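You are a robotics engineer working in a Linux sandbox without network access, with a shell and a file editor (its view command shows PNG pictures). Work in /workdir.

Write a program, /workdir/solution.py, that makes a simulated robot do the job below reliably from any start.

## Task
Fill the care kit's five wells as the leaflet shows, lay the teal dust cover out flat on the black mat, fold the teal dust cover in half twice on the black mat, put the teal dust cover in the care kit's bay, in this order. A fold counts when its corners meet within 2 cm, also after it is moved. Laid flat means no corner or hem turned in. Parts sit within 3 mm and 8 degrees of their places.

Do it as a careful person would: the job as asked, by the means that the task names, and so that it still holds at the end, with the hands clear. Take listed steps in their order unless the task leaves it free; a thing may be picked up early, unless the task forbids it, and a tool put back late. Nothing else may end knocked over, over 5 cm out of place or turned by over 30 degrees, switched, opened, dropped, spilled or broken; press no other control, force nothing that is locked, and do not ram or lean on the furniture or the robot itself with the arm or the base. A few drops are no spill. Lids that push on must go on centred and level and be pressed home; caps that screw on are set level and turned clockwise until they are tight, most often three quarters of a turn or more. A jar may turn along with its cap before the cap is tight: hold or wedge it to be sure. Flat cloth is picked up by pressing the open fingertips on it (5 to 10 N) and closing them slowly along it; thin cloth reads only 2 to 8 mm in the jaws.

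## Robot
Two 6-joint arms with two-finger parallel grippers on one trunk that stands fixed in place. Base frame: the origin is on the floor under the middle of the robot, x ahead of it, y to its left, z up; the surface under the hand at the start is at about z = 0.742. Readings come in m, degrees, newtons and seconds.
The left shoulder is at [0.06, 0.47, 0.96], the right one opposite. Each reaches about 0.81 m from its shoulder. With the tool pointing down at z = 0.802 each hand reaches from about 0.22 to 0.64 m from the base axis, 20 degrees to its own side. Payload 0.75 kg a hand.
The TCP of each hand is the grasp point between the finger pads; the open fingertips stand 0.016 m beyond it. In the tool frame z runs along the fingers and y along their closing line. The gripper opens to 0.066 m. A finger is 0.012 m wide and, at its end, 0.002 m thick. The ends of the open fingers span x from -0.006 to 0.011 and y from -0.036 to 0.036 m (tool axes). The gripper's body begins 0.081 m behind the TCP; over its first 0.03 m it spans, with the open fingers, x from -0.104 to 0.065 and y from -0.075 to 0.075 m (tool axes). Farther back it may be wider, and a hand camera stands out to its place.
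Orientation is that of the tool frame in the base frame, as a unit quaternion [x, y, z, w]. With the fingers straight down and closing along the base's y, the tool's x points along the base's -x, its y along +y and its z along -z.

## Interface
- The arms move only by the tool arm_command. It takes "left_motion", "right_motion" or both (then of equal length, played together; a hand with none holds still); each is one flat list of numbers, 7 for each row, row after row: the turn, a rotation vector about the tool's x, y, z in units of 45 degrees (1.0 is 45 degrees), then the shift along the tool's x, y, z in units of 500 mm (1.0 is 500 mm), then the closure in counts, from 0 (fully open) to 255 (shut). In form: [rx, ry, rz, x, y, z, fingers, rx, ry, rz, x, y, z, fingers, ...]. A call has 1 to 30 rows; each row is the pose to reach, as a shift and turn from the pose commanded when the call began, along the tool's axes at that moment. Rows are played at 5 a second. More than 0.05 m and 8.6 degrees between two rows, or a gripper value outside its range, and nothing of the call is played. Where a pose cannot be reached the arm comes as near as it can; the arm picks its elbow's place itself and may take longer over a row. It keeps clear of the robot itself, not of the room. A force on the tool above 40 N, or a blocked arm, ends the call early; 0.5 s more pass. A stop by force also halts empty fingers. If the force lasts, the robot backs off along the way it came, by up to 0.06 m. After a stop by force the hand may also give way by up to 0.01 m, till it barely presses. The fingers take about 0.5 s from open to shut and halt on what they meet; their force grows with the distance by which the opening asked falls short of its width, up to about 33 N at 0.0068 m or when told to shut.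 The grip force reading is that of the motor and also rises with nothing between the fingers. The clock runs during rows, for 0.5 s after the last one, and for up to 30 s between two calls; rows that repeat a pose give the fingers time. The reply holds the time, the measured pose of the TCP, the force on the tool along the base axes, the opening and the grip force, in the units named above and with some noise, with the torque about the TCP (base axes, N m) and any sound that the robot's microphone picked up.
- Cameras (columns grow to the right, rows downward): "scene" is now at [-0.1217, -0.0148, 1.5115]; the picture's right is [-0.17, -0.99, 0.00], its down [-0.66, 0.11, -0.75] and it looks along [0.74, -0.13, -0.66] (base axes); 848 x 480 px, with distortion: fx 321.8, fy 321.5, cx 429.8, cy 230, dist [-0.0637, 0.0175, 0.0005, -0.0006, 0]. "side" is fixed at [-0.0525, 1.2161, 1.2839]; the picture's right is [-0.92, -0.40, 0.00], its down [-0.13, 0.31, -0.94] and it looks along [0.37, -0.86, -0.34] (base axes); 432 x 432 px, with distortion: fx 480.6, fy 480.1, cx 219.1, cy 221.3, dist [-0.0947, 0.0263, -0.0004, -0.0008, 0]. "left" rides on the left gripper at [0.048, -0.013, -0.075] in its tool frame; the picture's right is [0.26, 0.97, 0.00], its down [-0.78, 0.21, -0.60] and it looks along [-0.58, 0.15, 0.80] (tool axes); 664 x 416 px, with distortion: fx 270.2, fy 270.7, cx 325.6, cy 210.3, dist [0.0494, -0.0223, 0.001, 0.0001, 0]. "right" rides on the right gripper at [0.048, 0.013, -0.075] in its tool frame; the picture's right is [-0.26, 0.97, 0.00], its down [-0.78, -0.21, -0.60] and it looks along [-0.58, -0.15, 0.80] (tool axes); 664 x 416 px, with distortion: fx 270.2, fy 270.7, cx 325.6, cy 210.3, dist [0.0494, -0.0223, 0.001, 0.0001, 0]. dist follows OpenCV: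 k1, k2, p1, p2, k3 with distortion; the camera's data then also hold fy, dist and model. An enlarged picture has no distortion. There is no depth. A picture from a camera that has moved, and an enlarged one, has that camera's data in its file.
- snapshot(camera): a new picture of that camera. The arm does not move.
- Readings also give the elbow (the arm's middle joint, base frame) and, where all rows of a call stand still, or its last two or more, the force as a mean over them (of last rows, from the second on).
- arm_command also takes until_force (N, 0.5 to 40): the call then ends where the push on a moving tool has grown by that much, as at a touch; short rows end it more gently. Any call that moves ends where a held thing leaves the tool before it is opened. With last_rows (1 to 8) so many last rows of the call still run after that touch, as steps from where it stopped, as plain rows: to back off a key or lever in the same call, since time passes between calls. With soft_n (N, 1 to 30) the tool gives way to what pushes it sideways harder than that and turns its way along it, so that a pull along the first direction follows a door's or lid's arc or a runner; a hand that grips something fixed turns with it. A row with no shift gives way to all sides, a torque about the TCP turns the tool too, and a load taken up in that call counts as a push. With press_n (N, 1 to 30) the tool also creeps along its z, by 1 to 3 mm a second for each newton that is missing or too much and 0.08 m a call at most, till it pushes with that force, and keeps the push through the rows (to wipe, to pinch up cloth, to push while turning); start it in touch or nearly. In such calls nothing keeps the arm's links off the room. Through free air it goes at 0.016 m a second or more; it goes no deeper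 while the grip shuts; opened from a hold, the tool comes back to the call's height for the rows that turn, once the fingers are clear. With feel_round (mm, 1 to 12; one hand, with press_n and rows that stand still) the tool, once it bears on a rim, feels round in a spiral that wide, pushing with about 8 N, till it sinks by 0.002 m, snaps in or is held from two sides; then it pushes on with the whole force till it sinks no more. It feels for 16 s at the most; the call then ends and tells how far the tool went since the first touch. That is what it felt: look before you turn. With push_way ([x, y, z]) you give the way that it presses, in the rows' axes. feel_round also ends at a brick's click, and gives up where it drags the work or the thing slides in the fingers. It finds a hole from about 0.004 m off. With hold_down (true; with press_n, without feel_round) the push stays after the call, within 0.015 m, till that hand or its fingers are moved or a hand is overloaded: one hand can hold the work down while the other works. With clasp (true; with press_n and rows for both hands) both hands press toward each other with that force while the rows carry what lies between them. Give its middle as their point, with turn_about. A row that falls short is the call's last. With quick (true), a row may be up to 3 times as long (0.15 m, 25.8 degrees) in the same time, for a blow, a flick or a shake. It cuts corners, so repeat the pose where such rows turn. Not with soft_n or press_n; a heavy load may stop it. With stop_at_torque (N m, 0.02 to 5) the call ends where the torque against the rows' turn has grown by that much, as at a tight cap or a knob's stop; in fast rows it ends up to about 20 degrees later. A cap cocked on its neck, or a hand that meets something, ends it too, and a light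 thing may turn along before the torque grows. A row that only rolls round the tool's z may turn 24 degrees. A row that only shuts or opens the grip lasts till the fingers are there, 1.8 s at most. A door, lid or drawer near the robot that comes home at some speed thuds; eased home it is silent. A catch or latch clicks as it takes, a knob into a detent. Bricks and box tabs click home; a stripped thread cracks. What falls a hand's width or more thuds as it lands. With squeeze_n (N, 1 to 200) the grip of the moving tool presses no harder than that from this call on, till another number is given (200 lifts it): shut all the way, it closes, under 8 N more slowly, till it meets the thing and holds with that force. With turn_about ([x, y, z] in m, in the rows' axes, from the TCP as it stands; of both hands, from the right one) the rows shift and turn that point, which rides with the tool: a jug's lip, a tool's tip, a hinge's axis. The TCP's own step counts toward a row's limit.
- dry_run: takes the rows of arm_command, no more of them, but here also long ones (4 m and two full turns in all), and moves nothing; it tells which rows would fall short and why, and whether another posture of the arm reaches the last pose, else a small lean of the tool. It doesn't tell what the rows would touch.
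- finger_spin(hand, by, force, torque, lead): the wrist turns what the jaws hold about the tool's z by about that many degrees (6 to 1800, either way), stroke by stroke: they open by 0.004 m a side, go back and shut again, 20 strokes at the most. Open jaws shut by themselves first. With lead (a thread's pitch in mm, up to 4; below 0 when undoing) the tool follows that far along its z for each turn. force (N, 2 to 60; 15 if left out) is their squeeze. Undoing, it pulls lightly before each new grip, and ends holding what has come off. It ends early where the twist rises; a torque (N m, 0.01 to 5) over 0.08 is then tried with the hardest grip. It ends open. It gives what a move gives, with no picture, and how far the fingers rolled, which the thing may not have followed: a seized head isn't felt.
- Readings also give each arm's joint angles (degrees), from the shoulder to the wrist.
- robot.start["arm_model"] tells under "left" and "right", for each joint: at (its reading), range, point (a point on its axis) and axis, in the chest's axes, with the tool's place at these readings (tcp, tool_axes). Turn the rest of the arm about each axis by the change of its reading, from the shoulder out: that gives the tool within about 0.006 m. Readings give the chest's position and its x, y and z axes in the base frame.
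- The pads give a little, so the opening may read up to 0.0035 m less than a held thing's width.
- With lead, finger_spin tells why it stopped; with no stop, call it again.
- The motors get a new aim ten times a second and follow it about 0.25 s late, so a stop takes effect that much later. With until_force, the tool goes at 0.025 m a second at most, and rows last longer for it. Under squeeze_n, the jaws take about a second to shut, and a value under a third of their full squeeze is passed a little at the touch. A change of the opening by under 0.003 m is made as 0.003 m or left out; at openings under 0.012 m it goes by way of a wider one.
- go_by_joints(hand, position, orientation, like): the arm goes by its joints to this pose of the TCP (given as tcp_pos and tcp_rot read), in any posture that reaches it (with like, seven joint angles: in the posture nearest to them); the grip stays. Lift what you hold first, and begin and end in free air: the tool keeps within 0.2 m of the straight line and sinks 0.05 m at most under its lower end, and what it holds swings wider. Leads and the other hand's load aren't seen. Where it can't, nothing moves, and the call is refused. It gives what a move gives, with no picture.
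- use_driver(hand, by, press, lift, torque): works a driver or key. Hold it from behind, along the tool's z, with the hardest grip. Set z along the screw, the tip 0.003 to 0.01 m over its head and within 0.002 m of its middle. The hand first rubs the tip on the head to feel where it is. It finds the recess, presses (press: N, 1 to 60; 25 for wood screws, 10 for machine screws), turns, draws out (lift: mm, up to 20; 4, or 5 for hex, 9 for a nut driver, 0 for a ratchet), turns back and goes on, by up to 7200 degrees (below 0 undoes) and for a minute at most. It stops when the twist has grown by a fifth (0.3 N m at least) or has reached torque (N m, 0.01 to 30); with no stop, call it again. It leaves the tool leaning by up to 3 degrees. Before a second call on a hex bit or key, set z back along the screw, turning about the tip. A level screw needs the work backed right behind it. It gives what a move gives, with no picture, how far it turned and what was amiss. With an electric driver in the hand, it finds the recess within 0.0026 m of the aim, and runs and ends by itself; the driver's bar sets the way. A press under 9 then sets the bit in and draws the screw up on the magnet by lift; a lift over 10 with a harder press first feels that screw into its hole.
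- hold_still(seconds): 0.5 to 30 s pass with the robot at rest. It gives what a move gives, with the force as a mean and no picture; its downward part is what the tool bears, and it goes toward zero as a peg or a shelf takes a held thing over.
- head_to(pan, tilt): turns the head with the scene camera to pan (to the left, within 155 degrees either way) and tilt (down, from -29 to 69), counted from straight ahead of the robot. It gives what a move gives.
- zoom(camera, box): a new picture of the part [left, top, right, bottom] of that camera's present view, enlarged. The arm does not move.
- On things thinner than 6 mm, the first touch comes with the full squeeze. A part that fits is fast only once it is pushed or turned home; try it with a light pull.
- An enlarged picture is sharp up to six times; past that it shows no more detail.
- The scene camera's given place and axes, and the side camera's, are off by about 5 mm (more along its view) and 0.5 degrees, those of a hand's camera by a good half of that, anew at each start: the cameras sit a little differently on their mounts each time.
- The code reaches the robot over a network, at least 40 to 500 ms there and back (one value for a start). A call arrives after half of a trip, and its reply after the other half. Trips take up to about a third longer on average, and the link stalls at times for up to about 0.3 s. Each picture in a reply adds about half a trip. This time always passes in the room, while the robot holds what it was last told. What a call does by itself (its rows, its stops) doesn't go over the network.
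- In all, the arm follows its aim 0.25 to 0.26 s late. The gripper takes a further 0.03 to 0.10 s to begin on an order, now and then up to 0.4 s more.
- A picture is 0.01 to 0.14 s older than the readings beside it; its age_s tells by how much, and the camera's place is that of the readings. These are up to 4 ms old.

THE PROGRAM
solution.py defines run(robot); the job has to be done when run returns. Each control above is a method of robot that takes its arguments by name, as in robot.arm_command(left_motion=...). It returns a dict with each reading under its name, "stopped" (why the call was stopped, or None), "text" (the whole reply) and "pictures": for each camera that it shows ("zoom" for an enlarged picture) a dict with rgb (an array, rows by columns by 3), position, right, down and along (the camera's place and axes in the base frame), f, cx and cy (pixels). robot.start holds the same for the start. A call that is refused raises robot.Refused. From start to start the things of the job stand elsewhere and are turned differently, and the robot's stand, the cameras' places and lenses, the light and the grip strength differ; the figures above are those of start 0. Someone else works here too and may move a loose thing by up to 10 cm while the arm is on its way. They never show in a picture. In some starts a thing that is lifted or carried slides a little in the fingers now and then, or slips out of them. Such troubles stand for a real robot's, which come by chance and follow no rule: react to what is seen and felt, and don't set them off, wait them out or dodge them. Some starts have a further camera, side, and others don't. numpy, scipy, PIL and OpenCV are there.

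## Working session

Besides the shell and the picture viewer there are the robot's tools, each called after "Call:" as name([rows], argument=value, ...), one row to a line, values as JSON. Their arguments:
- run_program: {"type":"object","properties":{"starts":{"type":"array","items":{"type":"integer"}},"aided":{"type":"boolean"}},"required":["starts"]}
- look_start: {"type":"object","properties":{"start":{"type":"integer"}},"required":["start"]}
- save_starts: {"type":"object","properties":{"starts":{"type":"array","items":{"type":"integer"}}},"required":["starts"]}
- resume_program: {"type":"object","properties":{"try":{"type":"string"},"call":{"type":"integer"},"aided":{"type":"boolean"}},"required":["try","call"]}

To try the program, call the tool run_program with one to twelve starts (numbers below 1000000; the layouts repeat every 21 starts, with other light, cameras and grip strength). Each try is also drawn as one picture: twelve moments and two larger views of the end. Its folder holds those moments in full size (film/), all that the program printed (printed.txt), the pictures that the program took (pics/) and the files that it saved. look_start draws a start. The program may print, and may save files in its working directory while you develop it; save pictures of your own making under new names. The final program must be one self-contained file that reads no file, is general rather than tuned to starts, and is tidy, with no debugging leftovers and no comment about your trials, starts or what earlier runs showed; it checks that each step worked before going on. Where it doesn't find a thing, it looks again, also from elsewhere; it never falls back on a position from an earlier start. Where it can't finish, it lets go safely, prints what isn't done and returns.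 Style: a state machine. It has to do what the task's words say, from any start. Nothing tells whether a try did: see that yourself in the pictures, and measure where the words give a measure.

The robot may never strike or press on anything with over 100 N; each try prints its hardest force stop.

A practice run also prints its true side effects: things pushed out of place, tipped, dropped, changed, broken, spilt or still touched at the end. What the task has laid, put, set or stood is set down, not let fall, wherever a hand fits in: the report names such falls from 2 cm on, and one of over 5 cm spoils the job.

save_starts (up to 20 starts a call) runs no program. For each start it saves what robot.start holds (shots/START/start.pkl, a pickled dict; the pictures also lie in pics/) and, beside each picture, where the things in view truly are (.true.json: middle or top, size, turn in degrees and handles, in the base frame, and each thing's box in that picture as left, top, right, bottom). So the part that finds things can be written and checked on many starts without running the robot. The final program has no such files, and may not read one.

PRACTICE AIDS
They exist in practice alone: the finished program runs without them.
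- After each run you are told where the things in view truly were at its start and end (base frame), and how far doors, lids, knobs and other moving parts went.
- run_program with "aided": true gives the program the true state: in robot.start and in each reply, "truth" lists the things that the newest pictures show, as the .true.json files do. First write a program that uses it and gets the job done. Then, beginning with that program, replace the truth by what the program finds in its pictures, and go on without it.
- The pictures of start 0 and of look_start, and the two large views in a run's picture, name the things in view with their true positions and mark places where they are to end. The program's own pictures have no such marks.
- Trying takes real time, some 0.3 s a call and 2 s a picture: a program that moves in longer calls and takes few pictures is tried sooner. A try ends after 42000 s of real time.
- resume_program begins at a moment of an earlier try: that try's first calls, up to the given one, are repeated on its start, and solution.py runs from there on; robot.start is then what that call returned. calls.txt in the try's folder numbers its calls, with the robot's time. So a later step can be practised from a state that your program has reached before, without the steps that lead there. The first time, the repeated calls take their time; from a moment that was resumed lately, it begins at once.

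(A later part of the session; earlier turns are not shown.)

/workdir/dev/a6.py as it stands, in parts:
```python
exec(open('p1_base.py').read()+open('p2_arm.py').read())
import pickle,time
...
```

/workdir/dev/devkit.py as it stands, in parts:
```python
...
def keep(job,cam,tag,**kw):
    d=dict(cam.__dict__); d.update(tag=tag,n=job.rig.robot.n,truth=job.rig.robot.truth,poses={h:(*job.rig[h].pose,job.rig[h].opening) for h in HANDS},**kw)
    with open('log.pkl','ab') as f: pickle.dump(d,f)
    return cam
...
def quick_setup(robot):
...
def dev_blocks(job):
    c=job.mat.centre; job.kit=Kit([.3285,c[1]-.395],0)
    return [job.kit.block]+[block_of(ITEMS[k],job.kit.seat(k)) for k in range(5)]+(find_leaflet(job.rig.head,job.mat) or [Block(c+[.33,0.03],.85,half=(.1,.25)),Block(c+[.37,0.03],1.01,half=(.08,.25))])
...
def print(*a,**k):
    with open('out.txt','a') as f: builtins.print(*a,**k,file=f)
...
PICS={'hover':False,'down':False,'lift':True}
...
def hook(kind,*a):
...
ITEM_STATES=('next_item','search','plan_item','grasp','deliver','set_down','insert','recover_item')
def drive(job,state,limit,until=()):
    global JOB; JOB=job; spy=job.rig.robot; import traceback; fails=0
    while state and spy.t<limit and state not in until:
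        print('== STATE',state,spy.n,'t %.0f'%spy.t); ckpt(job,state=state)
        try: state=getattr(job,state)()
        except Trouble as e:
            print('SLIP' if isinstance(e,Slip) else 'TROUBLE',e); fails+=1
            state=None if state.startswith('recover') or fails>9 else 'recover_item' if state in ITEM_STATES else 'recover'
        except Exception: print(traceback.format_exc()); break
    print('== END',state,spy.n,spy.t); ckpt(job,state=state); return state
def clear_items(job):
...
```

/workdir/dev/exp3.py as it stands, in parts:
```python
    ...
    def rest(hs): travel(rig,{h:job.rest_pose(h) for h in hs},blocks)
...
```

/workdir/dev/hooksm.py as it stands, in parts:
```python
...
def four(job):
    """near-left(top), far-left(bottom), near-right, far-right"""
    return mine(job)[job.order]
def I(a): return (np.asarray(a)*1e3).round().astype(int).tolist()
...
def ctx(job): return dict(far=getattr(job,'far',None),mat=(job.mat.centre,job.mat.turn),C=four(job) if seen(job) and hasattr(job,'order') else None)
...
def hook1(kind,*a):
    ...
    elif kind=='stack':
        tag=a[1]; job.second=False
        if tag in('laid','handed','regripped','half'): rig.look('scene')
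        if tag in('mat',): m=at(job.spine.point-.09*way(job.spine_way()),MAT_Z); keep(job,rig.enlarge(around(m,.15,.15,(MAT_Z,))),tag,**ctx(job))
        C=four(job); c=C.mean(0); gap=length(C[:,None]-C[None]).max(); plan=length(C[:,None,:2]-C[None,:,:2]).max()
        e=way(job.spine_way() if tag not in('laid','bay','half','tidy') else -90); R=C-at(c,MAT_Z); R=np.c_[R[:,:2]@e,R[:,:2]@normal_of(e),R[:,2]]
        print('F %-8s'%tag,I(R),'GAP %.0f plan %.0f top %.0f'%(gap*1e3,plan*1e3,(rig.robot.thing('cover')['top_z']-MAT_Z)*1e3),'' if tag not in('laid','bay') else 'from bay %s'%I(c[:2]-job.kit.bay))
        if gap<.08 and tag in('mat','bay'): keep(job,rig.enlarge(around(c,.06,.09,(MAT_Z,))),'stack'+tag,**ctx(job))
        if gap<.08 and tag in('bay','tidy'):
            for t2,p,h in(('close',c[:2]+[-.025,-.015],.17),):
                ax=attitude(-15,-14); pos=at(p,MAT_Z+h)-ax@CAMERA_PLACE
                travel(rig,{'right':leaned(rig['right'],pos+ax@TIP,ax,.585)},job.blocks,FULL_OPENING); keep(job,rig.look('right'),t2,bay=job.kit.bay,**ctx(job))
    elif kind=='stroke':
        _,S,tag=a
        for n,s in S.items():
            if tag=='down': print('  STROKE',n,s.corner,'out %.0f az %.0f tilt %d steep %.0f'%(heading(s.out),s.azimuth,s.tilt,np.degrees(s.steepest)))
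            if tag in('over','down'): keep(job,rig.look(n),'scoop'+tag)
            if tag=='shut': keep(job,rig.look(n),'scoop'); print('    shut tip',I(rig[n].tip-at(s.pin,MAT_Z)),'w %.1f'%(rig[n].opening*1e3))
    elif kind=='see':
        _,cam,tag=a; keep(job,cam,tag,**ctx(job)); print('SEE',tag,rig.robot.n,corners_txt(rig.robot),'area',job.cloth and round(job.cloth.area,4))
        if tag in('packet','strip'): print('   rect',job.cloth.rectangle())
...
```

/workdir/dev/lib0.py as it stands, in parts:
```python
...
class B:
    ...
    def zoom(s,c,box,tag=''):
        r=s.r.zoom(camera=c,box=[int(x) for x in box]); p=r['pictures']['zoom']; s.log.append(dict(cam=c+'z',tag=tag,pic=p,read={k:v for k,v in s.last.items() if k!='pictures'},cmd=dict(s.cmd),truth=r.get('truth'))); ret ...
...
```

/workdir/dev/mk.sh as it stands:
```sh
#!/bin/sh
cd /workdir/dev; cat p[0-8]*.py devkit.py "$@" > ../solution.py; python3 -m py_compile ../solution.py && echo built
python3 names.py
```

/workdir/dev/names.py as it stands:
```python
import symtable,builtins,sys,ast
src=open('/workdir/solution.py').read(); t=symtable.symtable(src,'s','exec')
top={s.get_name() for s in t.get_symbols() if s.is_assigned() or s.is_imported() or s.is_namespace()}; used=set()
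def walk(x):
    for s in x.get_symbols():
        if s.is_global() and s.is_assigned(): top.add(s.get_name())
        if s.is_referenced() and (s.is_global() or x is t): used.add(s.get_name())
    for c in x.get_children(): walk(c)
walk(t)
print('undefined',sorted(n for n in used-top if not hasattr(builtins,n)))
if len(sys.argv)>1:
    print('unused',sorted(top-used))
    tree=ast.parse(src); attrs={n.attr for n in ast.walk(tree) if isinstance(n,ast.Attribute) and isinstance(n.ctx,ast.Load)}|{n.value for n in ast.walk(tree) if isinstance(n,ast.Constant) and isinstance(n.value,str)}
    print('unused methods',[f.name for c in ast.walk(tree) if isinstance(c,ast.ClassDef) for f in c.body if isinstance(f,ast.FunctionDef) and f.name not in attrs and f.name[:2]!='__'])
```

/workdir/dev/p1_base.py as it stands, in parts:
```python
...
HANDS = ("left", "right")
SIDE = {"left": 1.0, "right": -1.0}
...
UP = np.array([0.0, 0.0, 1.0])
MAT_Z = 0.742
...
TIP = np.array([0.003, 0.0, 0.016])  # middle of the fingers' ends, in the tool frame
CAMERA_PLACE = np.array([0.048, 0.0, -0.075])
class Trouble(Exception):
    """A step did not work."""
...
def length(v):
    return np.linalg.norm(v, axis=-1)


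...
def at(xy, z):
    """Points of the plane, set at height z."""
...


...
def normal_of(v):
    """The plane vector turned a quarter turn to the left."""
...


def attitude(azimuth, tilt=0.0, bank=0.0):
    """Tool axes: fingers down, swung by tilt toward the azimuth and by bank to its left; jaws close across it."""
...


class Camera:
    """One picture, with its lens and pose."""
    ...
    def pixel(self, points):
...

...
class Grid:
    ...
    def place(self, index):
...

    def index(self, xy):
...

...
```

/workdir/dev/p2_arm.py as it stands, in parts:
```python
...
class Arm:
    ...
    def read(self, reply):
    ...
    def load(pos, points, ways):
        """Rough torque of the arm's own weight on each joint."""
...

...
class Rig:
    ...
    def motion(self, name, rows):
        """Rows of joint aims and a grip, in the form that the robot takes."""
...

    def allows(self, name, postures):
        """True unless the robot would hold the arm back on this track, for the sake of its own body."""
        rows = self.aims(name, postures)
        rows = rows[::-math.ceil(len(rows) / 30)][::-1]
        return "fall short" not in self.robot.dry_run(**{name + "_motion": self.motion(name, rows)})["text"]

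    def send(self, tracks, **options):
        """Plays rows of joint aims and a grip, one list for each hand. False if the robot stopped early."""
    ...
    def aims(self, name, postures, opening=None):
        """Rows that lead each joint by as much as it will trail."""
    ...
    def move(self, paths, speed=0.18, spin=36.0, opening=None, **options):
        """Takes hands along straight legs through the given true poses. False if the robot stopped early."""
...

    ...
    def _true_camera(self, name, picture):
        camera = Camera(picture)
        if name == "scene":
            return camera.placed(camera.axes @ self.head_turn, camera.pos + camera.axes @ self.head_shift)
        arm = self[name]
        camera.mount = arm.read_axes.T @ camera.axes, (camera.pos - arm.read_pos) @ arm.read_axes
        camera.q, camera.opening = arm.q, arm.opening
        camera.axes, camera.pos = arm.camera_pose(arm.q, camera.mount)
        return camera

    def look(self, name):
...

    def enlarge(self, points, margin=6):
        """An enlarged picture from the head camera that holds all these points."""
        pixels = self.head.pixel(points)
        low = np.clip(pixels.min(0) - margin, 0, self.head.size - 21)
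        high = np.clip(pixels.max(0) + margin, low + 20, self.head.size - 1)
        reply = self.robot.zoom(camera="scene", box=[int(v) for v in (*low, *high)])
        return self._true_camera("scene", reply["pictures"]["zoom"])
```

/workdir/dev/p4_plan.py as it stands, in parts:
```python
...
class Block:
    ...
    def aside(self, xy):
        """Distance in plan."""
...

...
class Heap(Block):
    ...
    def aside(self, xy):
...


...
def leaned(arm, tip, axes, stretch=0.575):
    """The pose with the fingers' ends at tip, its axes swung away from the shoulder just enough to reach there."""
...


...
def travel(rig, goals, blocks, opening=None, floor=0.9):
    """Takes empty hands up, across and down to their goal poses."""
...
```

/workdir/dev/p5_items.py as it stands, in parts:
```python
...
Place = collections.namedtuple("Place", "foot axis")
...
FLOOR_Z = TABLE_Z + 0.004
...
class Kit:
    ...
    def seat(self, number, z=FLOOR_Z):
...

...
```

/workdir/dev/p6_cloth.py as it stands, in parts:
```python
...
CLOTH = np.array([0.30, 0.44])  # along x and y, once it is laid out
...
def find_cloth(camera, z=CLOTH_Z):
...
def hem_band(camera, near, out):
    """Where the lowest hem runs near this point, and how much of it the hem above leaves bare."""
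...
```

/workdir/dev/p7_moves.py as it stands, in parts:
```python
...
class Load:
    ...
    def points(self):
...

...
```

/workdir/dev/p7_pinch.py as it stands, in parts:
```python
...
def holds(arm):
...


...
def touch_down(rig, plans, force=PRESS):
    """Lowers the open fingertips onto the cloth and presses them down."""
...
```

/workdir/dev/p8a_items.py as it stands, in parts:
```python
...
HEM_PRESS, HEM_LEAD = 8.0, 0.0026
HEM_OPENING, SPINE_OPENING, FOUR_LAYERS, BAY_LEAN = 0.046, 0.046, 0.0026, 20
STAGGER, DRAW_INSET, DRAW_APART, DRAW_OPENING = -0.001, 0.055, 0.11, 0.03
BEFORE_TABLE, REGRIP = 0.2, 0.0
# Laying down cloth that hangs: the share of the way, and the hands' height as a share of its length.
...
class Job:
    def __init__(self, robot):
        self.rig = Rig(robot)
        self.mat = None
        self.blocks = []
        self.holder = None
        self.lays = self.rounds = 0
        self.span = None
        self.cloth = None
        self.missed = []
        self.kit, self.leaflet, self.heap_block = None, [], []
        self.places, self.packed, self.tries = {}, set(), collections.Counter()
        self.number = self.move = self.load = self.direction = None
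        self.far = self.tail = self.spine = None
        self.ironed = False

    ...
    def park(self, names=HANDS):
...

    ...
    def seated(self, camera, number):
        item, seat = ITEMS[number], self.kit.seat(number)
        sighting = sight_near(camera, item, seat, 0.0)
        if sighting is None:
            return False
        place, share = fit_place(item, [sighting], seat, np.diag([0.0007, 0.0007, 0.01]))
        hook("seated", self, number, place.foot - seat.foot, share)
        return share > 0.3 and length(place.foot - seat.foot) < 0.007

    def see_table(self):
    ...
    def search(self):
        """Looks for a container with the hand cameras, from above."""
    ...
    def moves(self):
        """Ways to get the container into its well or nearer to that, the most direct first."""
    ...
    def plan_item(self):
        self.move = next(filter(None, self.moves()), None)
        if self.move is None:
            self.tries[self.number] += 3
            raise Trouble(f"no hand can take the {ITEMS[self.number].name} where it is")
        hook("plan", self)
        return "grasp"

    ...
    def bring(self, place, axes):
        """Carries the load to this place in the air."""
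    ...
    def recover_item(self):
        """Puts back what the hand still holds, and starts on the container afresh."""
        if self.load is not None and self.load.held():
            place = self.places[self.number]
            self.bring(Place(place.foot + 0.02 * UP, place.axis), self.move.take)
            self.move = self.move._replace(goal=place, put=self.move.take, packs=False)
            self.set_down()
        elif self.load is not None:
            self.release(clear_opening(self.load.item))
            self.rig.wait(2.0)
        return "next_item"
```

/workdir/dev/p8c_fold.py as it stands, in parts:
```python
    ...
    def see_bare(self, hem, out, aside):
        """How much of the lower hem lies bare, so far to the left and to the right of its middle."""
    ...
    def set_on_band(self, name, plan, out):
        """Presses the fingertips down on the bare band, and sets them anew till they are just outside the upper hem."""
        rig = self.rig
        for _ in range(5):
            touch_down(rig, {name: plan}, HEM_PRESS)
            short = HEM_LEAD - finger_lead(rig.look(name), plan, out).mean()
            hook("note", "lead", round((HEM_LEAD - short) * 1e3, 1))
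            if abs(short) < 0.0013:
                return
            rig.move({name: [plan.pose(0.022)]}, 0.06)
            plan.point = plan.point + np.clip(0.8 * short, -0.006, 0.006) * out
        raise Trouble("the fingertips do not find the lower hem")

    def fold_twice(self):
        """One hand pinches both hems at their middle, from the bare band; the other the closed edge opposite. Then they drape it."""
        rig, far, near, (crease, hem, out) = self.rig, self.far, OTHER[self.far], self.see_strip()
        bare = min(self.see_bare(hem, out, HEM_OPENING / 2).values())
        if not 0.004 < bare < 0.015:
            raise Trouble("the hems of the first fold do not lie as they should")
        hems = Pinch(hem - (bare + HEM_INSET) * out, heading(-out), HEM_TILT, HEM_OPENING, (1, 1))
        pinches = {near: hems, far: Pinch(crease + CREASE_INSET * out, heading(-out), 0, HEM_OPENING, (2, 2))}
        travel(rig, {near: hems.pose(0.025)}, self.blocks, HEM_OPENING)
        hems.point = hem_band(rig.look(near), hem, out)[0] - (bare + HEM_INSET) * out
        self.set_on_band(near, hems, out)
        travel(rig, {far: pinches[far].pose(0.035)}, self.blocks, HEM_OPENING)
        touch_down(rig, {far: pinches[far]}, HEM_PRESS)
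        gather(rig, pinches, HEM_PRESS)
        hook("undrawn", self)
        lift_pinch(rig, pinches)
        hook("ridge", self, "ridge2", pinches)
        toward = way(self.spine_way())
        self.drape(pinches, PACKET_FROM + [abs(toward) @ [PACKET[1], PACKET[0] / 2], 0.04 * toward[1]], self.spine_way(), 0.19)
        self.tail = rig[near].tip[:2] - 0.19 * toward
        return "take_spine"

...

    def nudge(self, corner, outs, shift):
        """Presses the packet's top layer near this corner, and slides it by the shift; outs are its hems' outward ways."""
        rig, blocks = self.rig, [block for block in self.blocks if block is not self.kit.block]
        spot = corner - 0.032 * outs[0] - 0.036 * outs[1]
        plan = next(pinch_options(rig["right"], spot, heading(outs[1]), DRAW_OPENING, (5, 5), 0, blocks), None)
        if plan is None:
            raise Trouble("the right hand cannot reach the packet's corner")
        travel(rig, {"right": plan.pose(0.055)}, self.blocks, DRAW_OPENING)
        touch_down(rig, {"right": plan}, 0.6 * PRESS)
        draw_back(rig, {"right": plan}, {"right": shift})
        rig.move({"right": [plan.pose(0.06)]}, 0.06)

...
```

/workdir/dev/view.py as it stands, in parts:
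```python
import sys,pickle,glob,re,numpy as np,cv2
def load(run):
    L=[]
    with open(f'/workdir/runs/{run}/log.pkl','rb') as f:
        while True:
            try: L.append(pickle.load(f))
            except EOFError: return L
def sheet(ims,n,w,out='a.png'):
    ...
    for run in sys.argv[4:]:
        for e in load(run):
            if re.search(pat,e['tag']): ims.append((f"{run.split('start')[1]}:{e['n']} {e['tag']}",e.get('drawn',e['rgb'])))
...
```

```bash
cd /workdir/dev; cp p8c_fold.py old_p8c_V13.txt; python3 - <<'E'
import re
def sub(fn,a,b,n=1):
    s=open(fn).read(); assert s.count(a)>=1,(fn,a); open(fn,'w').write(s.replace(a,b) if n==0 else s.replace(a,b,n))
# enlarge for any camera
sub('p2_arm.py','''    def enlarge(self, points, margin=6):
        """An enlarged picture from the head camera that holds all these points."""
        pixels = self.head.pixel(points)
        low = np.clip(pixels.min(0) - margin, 0, self.head.size - 21)
        high = np.clip(pixels.max(0) + margin, low + 20, self.head.size - 1)
        reply = self.robot.zoom(camera="scene", box=[int(v) for v in (*low, *high)])
        return self._true_camera("scene", reply["pictures"]["zoom"])
''','''    def enlarge(self, points, margin=6, view=None):
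        """An enlargement that holds all these points, of a camera's present view or else of the head camera's."""
        view = view or self.head
        pixels = view.pixel(points)
        low = np.clip(pixels.min(0) - margin, 0, view.size - 21)
        high = np.clip(pixels.max(0) + margin, low + 20, view.size - 1)
        reply = self.robot.zoom(camera=view.name, box=[int(v) for v in (*low, *high)])
        return self._true_camera(view.name, reply["pictures"]["zoom"])
''')
sub('p2_arm.py','''        camera = Camera(picture)
        if name''','''        camera = Camera(picture)
        camera.name = name
        if name''')
sub('p2_arm.py','''    def allows(self, name, postures):
        """True unless the robot would hold the arm back on this track, for the sake of its own body."""
        rows = self.aims(name, postures)
        rows = rows[::-math.ceil(len(rows) / 30)][::-1]
        return "fall short" not in self.robot.dry_run(**{name + "_motion": self.motion(name, rows)})["text"]

''','')
# items
sub('p8a_items.py','''        return share > 0.3 and length(place.foot - seat.foot) < 0.007
''','''        shift = place.foot - seat.foot
        return share > (0.2 if number in self.packed else 0.3) and length(shift[:2]) < 0.005 and -0.014 < shift[2] < 0.007
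''')
sub('p8a_items.py','''        self.move = next(filter(None, self.moves()), None)
''','''        moves = (move for move in self.moves() if move and (move.packs or not any(
            move.name == barred.name and length(move.goal.foot - barred.goal.foot) < 0.08 for barred in self.barred)))
        self.move = next(moves, None)
''')
sub('p8a_items.py','''            place = self.places[self.number]
            self.bring(Place(place.foot + 0.02 * UP, place.axis), self.move.take)
''','''            place = self.places[self.number]
            self.barred.append(self.move)
            self.bring(Place(place.foot + 0.02 * UP, place.axis), self.move.take)
''')
sub('p8a_items.py','''        self.missed = []
        self.kit,''','''        self.missed, self.barred = [], []
        self.kit,''')
sub('p8a_items.py','= -0.001, 0.055','= -0.0035, 0.055')
sub('p8a_items.py','BEFORE_TABLE, REGRIP = 0.2, 0.0','BEFORE_TABLE, REGRIP = 0.2, 5.0\nBAY_Z = FLOOR_Z + 0.004')
# fold
sub('p8c_fold.py','''        raise Trouble("the fingertips do not find the lower hem")
''','''        touch_down(rig, {name: plan}, HEM_PRESS)
''')
sub('p8c_fold.py','''        hook("ridge", self, "ridge2", pinches)
''','''        hook("ridge", self, "ridge2", pinches)
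        if min(rig[name].opening for name in HANDS) < FOUR_LAYERS:
            raise Trouble("a pinch has missed the lower layer")
''')
sub('p8c_fold.py','''        bare = min(self.see_bare(hem, out, HEM_OPENING / 2).values())
''','''        hook("ends", self, hem, out)
        bare = min(self.see_bare(hem, out, HEM_OPENING / 2).values())
''')
sub('p8c_fold.py','[block for block in self.blocks if block is not self.kit.block]','[block for block in self.blocks if block.aside(corner) > 0]')
sub('p8c_fold.py','''    def nudge(self''','''    def see_corner(self):
        """A close picture, from straight above, of the packet's loose corners in the bay; and their hems' outward ways."""
        rig, outs, axes = self.rig, np.array([[0.0, 1.0], [-SIDE[self.far], 0.0]]), attitude(-90)
        eye = at(self.kit.bay + [-0.02, 0.11] + 0.105 * outs[1], MAT_Z + 0.2)
        travel(rig, {"right": leaned(rig["right"], eye + axes @ (TIP - CAMERA_PLACE), axes, 0.585)}, self.blocks, 0.0)
        view = rig.look("right")
        cloth = find_cloth(view, BAY_Z)
        if cloth is None:
            raise Trouble("the dust cover is not in the bay")
        corner = cloth.points[np.argmax(cloth.points @ outs.sum(0))]
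        camera = rig.enlarge(at([corner + [a, b] @ outs for a in (-0.09, 0.03) for b in (-0.09, 0.03)], BAY_Z), 0, view)
        hook("close", self, view, camera)
        return camera, outs

    def nudge(self''')
# dev kit: compressed pictures
sub('devkit.py','''    with open('log.pkl','ab') as f: pickle.dump(d,f)''','''    d['rgb']=cv2.imencode('.jpg',cam.rgb[...,::-1],[cv2.IMWRITE_JPEG_QUALITY,96,cv2.IMWRITE_JPEG_SAMPLING_FACTOR,cv2.IMWRITE_JPEG_SAMPLING_FACTOR_444])[1]
    with open('log.pkl','ab') as f: pickle.dump(d,f)''')
sub('view.py','''            try: L.append(pickle.load(f))
            except EOFError: return L''','''            try: e=pickle.load(f)
            except EOFError: return L
            if pat and not re.search(pat,e['tag']): continue
            if e['rgb'].ndim<3: e['rgb']=cv2.imdecode(e['rgb'],1)[...,::-1].copy()
            L.append(e)''')
sub('view.py','def load(run):','def load(run,pat=None):')
sub('view.py','for e in load(run):','for e in load(run,pat):')
s=open('hooksm.py').read()
a=s.index("        if gap<.08 and tag in('bay','tidy'):"); b=s.index("    elif kind=='stroke'")
s=s[:a]+'''    elif kind=='close':
        keep(job,a[1],'wide',bay=job.kit.bay,**ctx(job)); keep(job,a[2],'close',bay=job.kit.bay,**ctx(job))
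    elif kind=='ends':
        _,hem,out=a; C=four(job)
        for sgn in(-1,1):
            spot=hem+sgn*.19*normal_of(out); cam=rig.enlarge(at([spot+p*normal_of(out)+q*out for p in(-.06,.06) for q in(-.06,.04)],MAT_Z)); keep(job,cam,'end',hem=hem,out=out,sgn=sgn,**ctx(job))
            print('F end',sgn,I([hem_band(cam,hem+sgn*d*normal_of(out),out)[1] for d in(.16,.19)]))
'''+s[b:]
open('hooksm.py','w').write(s)
E
sed -n 36,52p devkit.py | cut -c1-10 >/dev/null; grep -n "joints.pkl" -B3 -A6 devkit.py | cut -c1-120; grep -n "FOUR_LAYERS" p*.py; grep -h "F ridge2" /workdir/runs/12[12]_*/out.txt | sed 's/.*z //' | awk '{print $5,$6}' | tr '\n' ' '; python3 -c "import cv2; print(cv2.__version__, cv2.IMWRITE_JPEG_SAMPLING_FACTOR_444)"
```

```text
93-_send=Rig.send
94-def _logged_send(self,tracks,**o):
95-    ok=_send(self,tracks,**o)
96:    with open('joints.pkl','ab') as f:
97-        pickle.dump(dict(n=self.robot.n,ok=ok,moved=list(tracks),**{h:(self[h].aim.copy(),self[h].q.copy(),self[h].fo
98-    return ok
99-Rig.send=_logged_send
100-def variant(tag):
101-    for k in range(100):
102-        try: os.mkdir('/workdir/dev/cache/var_%s_%d'%(tag,k)); return k
p8a_items.py:8:HEM_OPENING, SPINE_OPENING, FOUR_LAYERS, BAY_LEAN = 0.046, 0.046, 0.0026, 20
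p8c_fold.py:139:        if min(rig[name].opening for name in HANDS) < FOUR_LAYERS:
p8c_fold.py:181:        return rig["right"].opening > FOUR_LAYERS
[1.9, 2.9] [2.9, 0.0] [1.9, 3.4] [2.0, 2.7] [2.0, 3.7] [2.1, 2.6] [2.3, 3.4] [2.1, 3.9] [2.3, 3.4] [2.1, 3.2] [1.9, 2.7] [1.9, 3.0] [1.8, 3.5] [1.8, 3.2] [2.2, 2.8] [2.2, 3.7] [2.5, 3.2] [1.5, 3.2] [2.0, 3.7] [2.3, 3.9] [2.1, 3.9] [1.9, 3.2] [2.2, 2.2] [2.4, 2.1] [1.8, 3.0] [1.8, 3.7] [1.8, 3.6] 4.12.0 1118481
```

```bash
cd /workdir/dev; python3 - <<'E'
def sub(fn,a,b):
    s=open(fn).read(); assert s.count(a)>=1,(fn,a); open(fn,'w').write(s.replace(a,b,1))
sub('p8c_fold.py','''        if min(rig[name].opening for name in HANDS) < FOUR_LAYERS:
            raise Trouble("a pinch has missed the lower layer")''','''        if rig[near].opening < FOUR_LAYERS or not holds(rig[far]):
            raise Trouble("a pinch has missed a layer")''')
sub('p8a_items.py','0.046, 0.046, 0.0026, 20','0.046, 0.046, 0.0024, 20')
L=open('devkit.py').read().split('\n'); del L[92:99]; open('devkit.py','w').write('\n'.join(L))
sub('devkit.py',"else 'recover_item' if state in ITEM_STATES else 'recover'","else 'recover_item' if state in ITEM_STATES else 'leave_cloth' if state in FOLD_STATES else 'recover'")
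sub('devkit.py',"def drive(","FOLD_STATES=('fold_once','bare_hem','fold_twice','take_spine','stow','tidy')\ndef drive(")
E
cat > exp60.py <<'E'
_flat=Job.lies_flat
Job.lies_flat=lambda self,cloth,slack: cloth.area>.975*CLOTH.prod() and (_flat(self,cloth,.022) or self.ironed)
def tidy(job):
    k=0 if job.far=='left' else 2
    for i in range(4):
        cam,outs=job.see_corner()
        if i: hook('stack',job,'tidy')
        C=four(job); rest=np.delete(C,k,0)[:,:2]; d=(rest.max(0)+rest.min(0))/2-C[k,:2]
        if length(d)>.06 or (length(d)<.004 and i) or i==3: break
        if length(d)<.004: d=np.array([0,.004])
        print('F nudge',I(d)); job.nudge(C[k,:2],outs,d*1.1)
    job.park(); hook('bay',job)
    return 'unfold' if job.rig.robot.t<job.limit else None
Job.tidy=tidy
def run(robot):
    global JOB
    spy,job,rig=quick_setup(robot); JOB=job; PICS.clear()
    job.blocks=dev_blocks(job); clear_items(job); job.limit=spy.t+330; state='inspect'; job.tail=job.mat.centre
    while state and spy.t<job.limit+150:
        print('F CYCLE')
        if drive(job,state,job.limit+150,('fold_once',))!='fold_once': return
        state=drive(job,'fold_once',job.limit+450,('inspect','unfold','leave_cloth'))
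        job.second=False
E
./mk.sh hooksm.py exp60.py; python3 mock52.py "[0,4]" "Job.squaring=lambda s,e:-.03; Job.tidy=lambda s:None" | grep -v "^\[" | tail -8
```

```text
built
undefined []
   fold_twice t96 g23 b20 l str 0.584 q5 0.41 ln 36 r str 0.582 q5 1.05 ln 6
   leans [array([  3., -33.]), array([-0.,  0.])]
   ('swerve', 0.3306709396484564, np.float64(0.12))
   ('handover', 0, 255.3476038499386, -28)
   take_spine t126 g35 b23 l str 0.582 q5 1.01 ln 36 r str 0.576 q5 0.82 ln 29
   ('swerve', 0.6521039271619316, np.float64(0.12))
   stow t163 g7 b100 l str 0.409 q5 1.55 ln 0 r str 0.576 q5 0.69 ln 29
   tidy t163 g210 b100 l str 0.409 q5 1.55 ln 0 r str 0.405 q5 1.55 ln 0
```

```bash
cd /workdir/dev; sed -i 's/job.limit=spy.t+330/job.limit=spy.t+420/' exp60.py; ./mk.sh hooksm.py exp60.py
```

```text
built
undefined []
```

Call:
run_program(starts=[0,1,3,4,5,6,7,8,9,10,13,15], aided=true)

```text
start 0: the program ran to its end; ended at 507 s after 209 calls; force stops 0; side effects: none; picture: runs/123_start0/film.png
truly, at the start (base frame, m): small grease tub middle [0.309, 0.429, 0.764], turned 64.0 degrees; oil dropper bottle middle [0.455, 0.404, 0.789], turned -153.0 degrees; spare tap tube middle [0.472, 0.466, 0.784], turned -106.0 degrees; push grease gun middle [0.605, 0.455, 0.789], turned 47.0 degrees; fuse vial middle [0.557, 0.459, 0.768], turned -100.0 degrees; teal dust cover middle [0.506, 0.051, 0.767], its own corners [[0.529, 0.1, 0.743], [0.612, 0.043, 0.744], [0.464, 0.088, 0.779], [0.361, 0.024, 0.743]], 18% lying open; black mat top [0.48, 0.12, 0.742], turned -90.0 degrees; care kit's bay top [0.515, -0.275, 0.744], turned -90.0 degrees; care kit case middle [0.482, -0.275, 0.757], turned -90.0 degrees
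truly, at the end (base frame, m): small grease tub middle [0.328, 0.593, 0.764], turned 81.0 degrees; oil dropper bottle middle [0.455, 0.588, 0.789], turned -148.0 degrees; spare tap tube middle [0.432, 0.629, 0.751], turned -21.0 degrees; push grease gun middle [0.602, 0.626, 0.754], turned 9.0 degrees; fuse vial middle [0.572, 0.534, 0.748], turned 160.0 degrees; teal dust cover middle [0.51, -0.275, 0.748], its own corners [[0.423, -0.187, 0.745], [0.425, -0.184, 0.746], [0.416, -0.184, 0.749], [0.416, -0.193, 0.753]], 26% lying open; black mat top [0.48, 0.12, 0.742], turned -90.0 degrees; care kit's bay top [0.516, -0.278, 0.744], turned -91.0 degrees

start 1: the program ran to its end; ended at 453 s after 194 calls; force stops 0; side effects: none; picture: runs/123_start1/film.png
truly, at the start (base frame, m): small grease tub middle [0.551, 0.331, 0.765], turned -171.0 degrees; oil dropper bottle middle [0.507, 0.396, 0.789], turned 150.0 degrees; spare tap tube middle [0.313, 0.494, 0.784], turned -66.0 degrees; push grease gun middle [0.388, 0.386, 0.789], turned -175.0 degrees; fuse vial middle [0.573, 0.502, 0.768], turned -5.0 degrees; teal dust cover middle [0.497, 0.06, 0.762], its own corners [[0.512, 0.115, 0.743], [0.608, 0.097, 0.743], [0.414, 0.062, 0.754], [0.345, 0.026, 0.743]], 21% lying open; black mat top [0.48, 0.07, 0.742], turned -90.0 degrees; care kit's bay top [0.515, -0.325, 0.744], turned -90.0 degrees; care kit case middle [0.482, -0.325, 0.757], turned -90.0 degrees
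truly, at the end (base frame, m): small grease tub middle [0.549, 0.546, 0.764], turned -156.0 degrees; oil dropper bottle middle [0.507, 0.534, 0.789], turned 134.0 degrees; spare tap tube middle [0.313, 0.494, 0.784], turned -66.0 degrees; push grease gun middle [0.416, 0.55, 0.754], turned 35.0 degrees; fuse vial middle [0.601, 0.541, 0.748], turned -35.0 degrees; teal dust cover middle [0.497, -0.322, 0.747], its own corners [[0.409, -0.229, 0.745], [0.412, -0.226, 0.746], [0.409, -0.225, 0.747], [0.409, -0.234, 0.752]], 26% lying open; black mat top [0.48, 0.07, 0.742], turned -90.0 degrees; care kit's bay top [0.516, -0.329, 0.744], turned -91.0 degrees; care kit case middle [0.483, -0.328, 0.757], turned -91.0 degrees

start 3: the program ran to its end; ended at 532 s after 227 calls; force stops 0; side effects: none; picture: runs/123_start3/film.png
truly, at the start (base frame, m): small grease tub middle [0.44, 0.466, 0.764], turned 74.0 degrees; oil dropper bottle middle [0.327, 0.223, 0.789], turned 61.0 degrees; spare tap tube middle [0.359, 0.294, 0.784], turned -77.0 degrees; push grease gun middle [0.532, 0.251, 0.789], turned 36.0 degrees; fuse vial middle [0.407, 0.275, 0.768], turned -98.0 degrees; teal dust cover middle [0.46, -0.152, 0.767], its own corners [[0.502, -0.112, 0.743], [0.579, -0.156, 0.743], [0.43, -0.1, 0.767], [0.304, -0.143, 0.743]], 20% lying open; black mat top [0.48, -0.08, 0.742], turned -90.0 degrees; care kit's bay top [0.515, -0.475, 0.744], turned -90.0 degrees
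truly, at the end (base frame, m): small grease tub middle [0.44, 0.466, 0.764], turned 74.0 degrees; oil dropper bottle middle [0.336, 0.434, 0.757], turned -5.0 degrees; spare tap tube middle [0.403, 0.438, 0.751], turned -163.0 degrees; push grease gun middle [0.541, 0.415, 0.754], turned -11.0 degrees; fuse vial middle [0.409, 0.337, 0.748], turned -1.0 degrees; teal dust cover middle [0.482, -0.451, 0.749], its own corners [[0.533, -0.362, 0.769], [0.541, -0.361, 0.746], [0.536, -0.371, 0.782], [0.511, -0.366, 0.797]], 24% lying open; black mat top [0.48, -0.08, 0.742], turned -90.0 degrees; care kit's bay top [0.516, -0.477, 0.744], turned -90.0 degrees; care kit case middle [0.483, -0.477, 0.757], turned -90.0 degrees

start 4: the program ran to its end; ended at 498 s after 195 calls; force stops 0; side effects: none; picture: runs/123_start4/film.png
truly, at the start (base frame, m): small grease tub middle [0.618, 0.352, 0.764], turned -72.0 degrees; oil dropper bottle middle [0.356, 0.219, 0.789], turned 28.0 degrees; spare tap tube middle [0.398, 0.281, 0.784], turned -112.0 degrees; push grease gun middle [0.501, 0.252, 0.789], turned -107.0 degrees; fuse vial middle [0.628, 0.201, 0.768], turned 5.0 degrees; teal dust cover middle [0.516, -0.122, 0.766], its own corners [[0.553, -0.078, 0.743], [0.619, -0.152, 0.745], [0.474, -0.091, 0.777], [0.375, -0.097, 0.743]], 18% lying open; black mat top [0.48, -0.08, 0.742], turned -90.0 degrees; care kit's bay top [0.515, -0.475, 0.744], turned -90.0 degrees
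truly, at the end (base frame, m): small grease tub middle [0.619, 0.397, 0.764], turned -81.0 degrees; oil dropper bottle middle [0.354, 0.372, 0.789], turned 33.0 degrees; spare tap tube middle [0.391, 0.414, 0.751], turned -178.0 degrees; push grease gun middle [0.498, 0.416, 0.754], turned -175.0 degrees; fuse vial middle [0.642, 0.247, 0.748], turned -13.0 degrees; teal dust cover middle [0.478, -0.463, 0.748], its own corners [[0.529, -0.363, 0.759], [0.52, -0.363, 0.774], [0.523, -0.362, 0.78], [0.533, -0.367, 0.765]], 25% lying open; black mat top [0.48, -0.08, 0.742], turned -90.0 degrees; care kit's bay top [0.516, -0.478, 0.744], turned -90.0 degrees; care kit case middle [0.483, -0.478, 0.757], turned -90.0 degrees

start 5: the program ran to its end; ended at 499 s after 224 calls; force stops 0; side effects: none; picture: runs/123_start5/film.png
truly, at the start (base frame, m): small grease tub middle [0.421, 0.277, 0.764], turned -158.0 degrees; oil dropper bottle middle [0.341, 0.247, 0.789], turned -169.0 degrees; spare tap tube middle [0.401, 0.357, 0.784], turned -85.0 degrees; push grease gun middle [0.429, 0.191, 0.789], turned 27.0 degrees; fuse vial middle [0.29, 0.202, 0.768], turned -23.0 degrees; teal dust cover middle [0.522, -0.07, 0.766], its own corners [[0.559, -0.017, 0.743], [0.627, -0.089, 0.743], [0.496, -0.043, 0.797], [0.359, -0.088, 0.743]], 21% lying open; black mat top [0.48, -0.08, 0.742], turned -90.0 degrees; care kit's bay top [0.515, -0.475, 0.744], turned -90.0 degrees; care kit case middle [0.482, -0.475, 0.757], turned -90.0 degrees
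truly, at the end (base frame, m): small grease tub middle [0.423, 0.426, 0.764], turned -152.0 degrees; oil dropper bottle middle [0.34, 0.374, 0.789], turned -173.0 degrees; spare tap tube middle [0.389, 0.385, 0.784], turned -68.0 degrees; push grease gun middle [0.472, 0.392, 0.754], turned 142.0 degrees; fuse vial middle [0.299, 0.25, 0.748], turned -10.0 degrees; teal dust cover middle [0.475, -0.454, 0.749], its own corners [[0.531, -0.364, 0.746], [0.508, -0.362, 0.777], [0.525, -0.359, 0.783], [0.53, -0.368, 0.779]], 25% lying open; black mat top [0.48, -0.08, 0.742], turned -90.0 degrees; care kit's bay top [0.516, -0.477, 0.744], turned -90.0 degrees; care kit case middle [0.483, -0.477, 0.757], turned -90.0 degrees

start 6: the program ran to its end; ended at 812 s after 341 calls; force stops 3, the hardest at 40 N; side effects: none; picture: runs/123_start6/film.png
truly, at the start (base frame, m): small grease tub middle [0.476, 0.448, 0.764], turned -158.0 degrees; oil dropper bottle middle [0.375, 0.445, 0.789], turned -63.0 degrees; spare tap tube middle [0.349, 0.532, 0.784], turned -112.0 degrees; push grease gun middle [0.523, 0.556, 0.789], turned 86.0 degrees; fuse vial middle [0.319, 0.467, 0.768], turned -177.0 degrees; teal dust cover middle [0.497, 0.111, 0.766], its own corners [[0.535, 0.154, 0.743], [0.608, 0.08, 0.745], [0.532, 0.127, 0.809], [0.351, 0.154, 0.743]], 18% lying open; black mat top [0.48, 0.12, 0.742], turned -90.0 degrees; care kit's bay top [0.515, -0.275, 0.744], turned -90.0 degrees; care kit case middle [0.482, -0.275, 0.757], turned -90.0 degrees
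truly, at the end (base frame, m): small grease tub middle [0.48, 0.597, 0.764], turned -160.0 degrees; oil dropper bottle middle [0.379, 0.573, 0.789], turned -70.0 degrees; spare tap tube middle [0.343, 0.584, 0.75], turned 170.0 degrees; push grease gun middle [0.523, 0.556, 0.789], turned 86.0 degrees; fuse vial middle [0.318, 0.516, 0.748], turned 179.0 degrees; teal dust cover middle [0.515, -0.249, 0.75], its own corners [[0.453, -0.163, 0.752], [0.454, -0.164, 0.747], [0.437, -0.17, 0.777], [0.447, -0.162, 0.757]], 24% lying open; black mat top [0.48, 0.12, 0.742], turned -90.0 degrees; care kit's bay top [0.516, -0.278, 0.744], turned -91.0 degrees

start 7: the program ran to its end; ended at 476 s after 210 calls; force stops 0; side effects: none; picture: runs/123_start7/film.png
truly, at the start (base frame, m): small grease tub middle [0.591, 0.244, 0.764], turned 158.0 degrees; oil dropper bottle middle [0.414, 0.217, 0.789], turned 64.0 degrees; spare tap tube middle [0.351, 0.285, 0.784], turned -68.0 degrees; push grease gun middle [0.313, 0.41, 0.789], turned -29.0 degrees; fuse vial middle [0.497, 0.24, 0.768], turned -158.0 degrees; teal dust cover middle [0.519, -0.112, 0.766], its own corners [[0.556, -0.065, 0.743], [0.642, -0.102, 0.743], [0.504, -0.048, 0.783], [0.359, -0.099, 0.743]], 20% lying open; black mat top [0.48, -0.08, 0.742], turned -90.0 degrees; care kit's bay top [0.515, -0.475, 0.744], turned -90.0 degrees
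truly, at the end (base frame, m): small grease tub middle [0.593, 0.395, 0.764], turned 160.0 degrees; oil dropper bottle middle [0.411, 0.372, 0.789], turned 64.0 degrees; spare tap tube middle [0.343, 0.406, 0.751], turned 3.0 degrees; push grease gun middle [0.313, 0.41, 0.789], turned -29.0 degrees; fuse vial middle [0.503, 0.29, 0.748], turned 177.0 degrees; teal dust cover middle [0.505, -0.465, 0.747], its own corners [[0.568, -0.363, 0.745], [0.567, -0.363, 0.749], [0.567, -0.363, 0.752], [0.568, -0.365, 0.768]], 26% lying open; black mat top [0.48, -0.08, 0.742], turned -90.0 degrees; care kit's bay top [0.516, -0.478, 0.744], turned -90.0 degrees; care kit case middle [0.483, -0.478, 0.757], turned -90.0 degrees

start 8: the program ran to its end; ended at 628 s after 253 calls; force stops 0; side effects: kit cover is still touched; picture: runs/123_start8/film.png
truly, at the start (base frame, m): small grease tub middle [0.52, 0.424, 0.764], turned 115.0 degrees; oil dropper bottle middle [0.527, 0.607, 0.789], turned 139.0 degrees; spare tap tube middle [0.408, 0.506, 0.784], turned -101.0 degrees; push grease gun middle [0.63, 0.427, 0.789], turned -6.0 degrees; fuse vial middle [0.553, 0.512, 0.768], turned 47.0 degrees; teal dust cover middle [0.485, 0.129, 0.768], its own corners [[0.519, 0.183, 0.743], [0.6, 0.113, 0.743], [0.461, 0.187, 0.775], [0.324, 0.165, 0.743]], 23% lying open; black mat top [0.48, 0.12, 0.742], turned -90.0 degrees; care kit's bay top [0.515, -0.275, 0.744], turned -90.0 degrees; care kit case middle [0.482, -0.275, 0.757], turned -90.0 degrees
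truly, at the end (base frame, m): small grease tub middle [0.518, 0.597, 0.764], turned 118.0 degrees; oil dropper bottle middle [0.528, 0.636, 0.789], turned 117.0 degrees; spare tap tube middle [0.443, 0.62, 0.751], turned 38.0 degrees; push grease gun middle [0.621, 0.622, 0.754], turned 5.0 degrees; fuse vial middle [0.583, 0.617, 0.748], turned -134.0 degrees; teal dust cover middle [0.474, 0.163, 0.755], its own corners [[0.545, -0.095, 0.743], [0.375, 0.075, 0.776], [0.582, 0.393, 0.78], [0.407, 0.166, 0.743]], 42% lying open; black mat top [0.48, 0.12, 0.742], turned -90.0 degrees; care kit's bay top [0.516, -0.279, 0.744], turned -90.0 degrees; care kit leaflet middle [0.848, 0.223, 0.873], turned -100.0 degrees; care kit case middle [0.483, -0.278, 0.757], turned -90.0 degrees

start 9: the program ran to its end; ended at 464 s after 188 calls; force stops 0; side effects: none; picture: runs/123_start9/film.png
truly, at the start (base frame, m): small grease tub middle [0.562, 0.521, 0.764], turned -133.0 degrees; oil dropper bottle middle [0.638, 0.433, 0.789], turned -114.0 degrees; spare tap tube middle [0.364, 0.471, 0.784], turned -114.0 degrees; push grease gun middle [0.297, 0.509, 0.789], turned -42.0 degrees; fuse vial middle [0.58, 0.452, 0.768], turned -174.0 degrees; teal dust cover middle [0.523, 0.168, 0.766], its own corners [[0.565, 0.214, 0.743], [0.634, 0.138, 0.743], [0.53, 0.21, 0.81], [0.359, 0.206, 0.743]], 21% lying open; black mat top [0.48, 0.12, 0.742], turned -90.0 degrees; care kit's bay top [0.515, -0.275, 0.744], turned -90.0 degrees; care kit case middle [0.482, -0.275, 0.757], turned -90.0 degrees
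truly, at the end (base frame, m): small grease tub middle [0.565, 0.599, 0.764], turned -137.0 degrees; oil dropper bottle middle [0.64, 0.579, 0.789], turned -125.0 degrees; spare tap tube middle [0.369, 0.607, 0.75], turned 176.0 degrees; push grease gun middle [0.302, 0.592, 0.754], turned 0.0 degrees; fuse vial middle [0.583, 0.485, 0.748], turned 175.0 degrees; teal dust cover middle [0.5, -0.264, 0.748], its own corners [[0.425, -0.163, 0.745], [0.43, -0.163, 0.759], [0.431, -0.164, 0.766], [0.428, -0.167, 0.764]], 25% lying open; black mat top [0.48, 0.12, 0.742], turned -90.0 degrees; care kit's bay top [0.516, -0.279, 0.744], turned -90.0 degrees

start 10: the program ran to its end; ended at 574 s after 236 calls; force stops 0; side effects: none; picture: runs/123_start10/film.png
truly, at the start (base frame, m): small grease tub middle [0.395, 0.421, 0.764], turned -59.0 degrees; oil dropper bottle middle [0.548, 0.208, 0.789], turned -84.0 degrees; spare tap tube middle [0.321, 0.266, 0.784], turned -54.0 degrees; push grease gun middle [0.402, 0.249, 0.789], turned 126.0 degrees; fuse vial middle [0.3, 0.203, 0.768], turned -14.0 degrees; teal dust cover middle [0.534, -0.094, 0.767], its own corners [[0.539, -0.053, 0.748], [0.649, -0.088, 0.743], [0.49, -0.056, 0.779], [0.368, -0.116, 0.743]], 20% lying open; black mat top [0.48, -0.08, 0.742], turned -90.0 degrees; care kit's bay top [0.515, -0.475, 0.744], turned -90.0 degrees; care kit case middle [0.482, -0.475, 0.757], turned -90.0 degrees
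truly, at the end (base frame, m): small grease tub middle [0.395, 0.424, 0.764], turned -59.0 degrees; oil dropper bottle middle [0.553, 0.437, 0.757], turned -2.0 degrees; spare tap tube middle [0.293, 0.416, 0.751], turned -41.0 degrees; push grease gun middle [0.406, 0.389, 0.79], turned 144.0 degrees; fuse vial middle [0.288, 0.27, 0.748], turned 172.0 degrees; teal dust cover middle [0.504, -0.436, 0.751], its own corners [[0.551, -0.369, 0.786], [0.558, -0.369, 0.791], [0.56, -0.41, 0.761], [0.563, -0.398, 0.752]], 22% lying open; black mat top [0.48, -0.08, 0.742], turned -90.0 degrees; care kit's bay top [0.516, -0.478, 0.744], turned -90.0 degrees; care kit case middle [0.483, -0.478, 0.757], turned -90.0 degrees

start 13: the program ran to its end; ended at 712 s after 326 calls; force stops 0; side effects: kit taps on the floor; picture: runs/123_start13/film.png
truly, at the start (base frame, m): small grease tub middle [0.448, 0.451, 0.764], turned -99.0 degrees; oil dropper bottle middle [0.595, 0.437, 0.789], turned -134.0 degrees; spare tap tube middle [0.376, 0.465, 0.784], turned -88.0 degrees; push grease gun middle [0.296, 0.527, 0.789], turned -120.0 degrees; fuse vial middle [0.546, 0.397, 0.768], turned -160.0 degrees; teal dust cover middle [0.494, 0.182, 0.765], its own corners [[0.528, 0.222, 0.743], [0.587, 0.145, 0.747], [0.503, 0.224, 0.805], [0.339, 0.209, 0.743]], 19% lying open; black mat top [0.48, 0.12, 0.742], turned -90.0 degrees; care kit's bay top [0.515, -0.275, 0.744], turned -90.0 degrees; care kit case middle [0.482, -0.275, 0.757], turned -90.0 degrees
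truly, at the end (base frame, m): small grease tub middle [0.446, 0.592, 0.764], turned -94.0 degrees; oil dropper bottle middle [0.591, 0.575, 0.789], turned -132.0 degrees; spare tap tube middle [0.929, 0.825, 0.011], turned 23.0 degrees; push grease gun middle [0.301, 0.63, 0.754], turned 147.0 degrees; fuse vial middle [0.56, 0.562, 0.748], turned -120.0 degrees; teal dust cover middle [0.525, -0.255, 0.749], its own corners [[0.463, -0.167, 0.745], [0.466, -0.165, 0.749], [0.451, -0.162, 0.755], [0.449, -0.169, 0.774]], 25% lying open; black mat top [0.48, 0.12, 0.742], turned -90.0 degrees; care kit's bay top [0.516, -0.278, 0.744], turned -91.0 degrees

start 15: the program ran to its end; ended at 478 s after 187 calls; force stops 0; side effects: none; picture: runs/123_start15/film.png
truly, at the start (base frame, m): small grease tub middle [0.478, 0.512, 0.764], turned -47.0 degrees; oil dropper bottle middle [0.58, 0.491, 0.789], turned 86.0 degrees; spare tap tube middle [0.395, 0.416, 0.784], turned -75.0 degrees; push grease gun middle [0.324, 0.458, 0.789], turned -50.0 degrees; fuse vial middle [0.472, 0.428, 0.768], turned 49.0 degrees; teal dust cover middle [0.471, 0.042, 0.766], its own corners [[0.495, 0.092, 0.743], [0.583, 0.058, 0.743], [0.425, 0.012, 0.779], [0.32, -0.015, 0.743]], 20% lying open; black mat top [0.48, 0.12, 0.742], turned -90.0 degrees; care kit's bay top [0.515, -0.275, 0.744], turned -90.0 degrees; care kit case middle [0.482, -0.275, 0.757], turned -90.0 degrees
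truly, at the end (base frame, m): small grease tub middle [0.477, 0.596, 0.764], turned -52.0 degrees; oil dropper bottle middle [0.575, 0.582, 0.789], turned 103.0 degrees; spare tap tube middle [0.389, 0.605, 0.751], turned 1.0 degrees; push grease gun middle [0.317, 0.621, 0.754], turned 6.0 degrees; fuse vial middle [0.479, 0.477, 0.748], turned -8.0 degrees; teal dust cover middle [0.51, -0.267, 0.747], its own corners [[0.429, -0.162, 0.748], [0.427, -0.174, 0.752], [0.43, -0.167, 0.745], [0.433, -0.164, 0.746]], 26% lying open; black mat top [0.48, 0.12, 0.742], turned -90.0 degrees; care kit's bay top [0.516, -0.277, 0.744], turned -90.0 degrees
```

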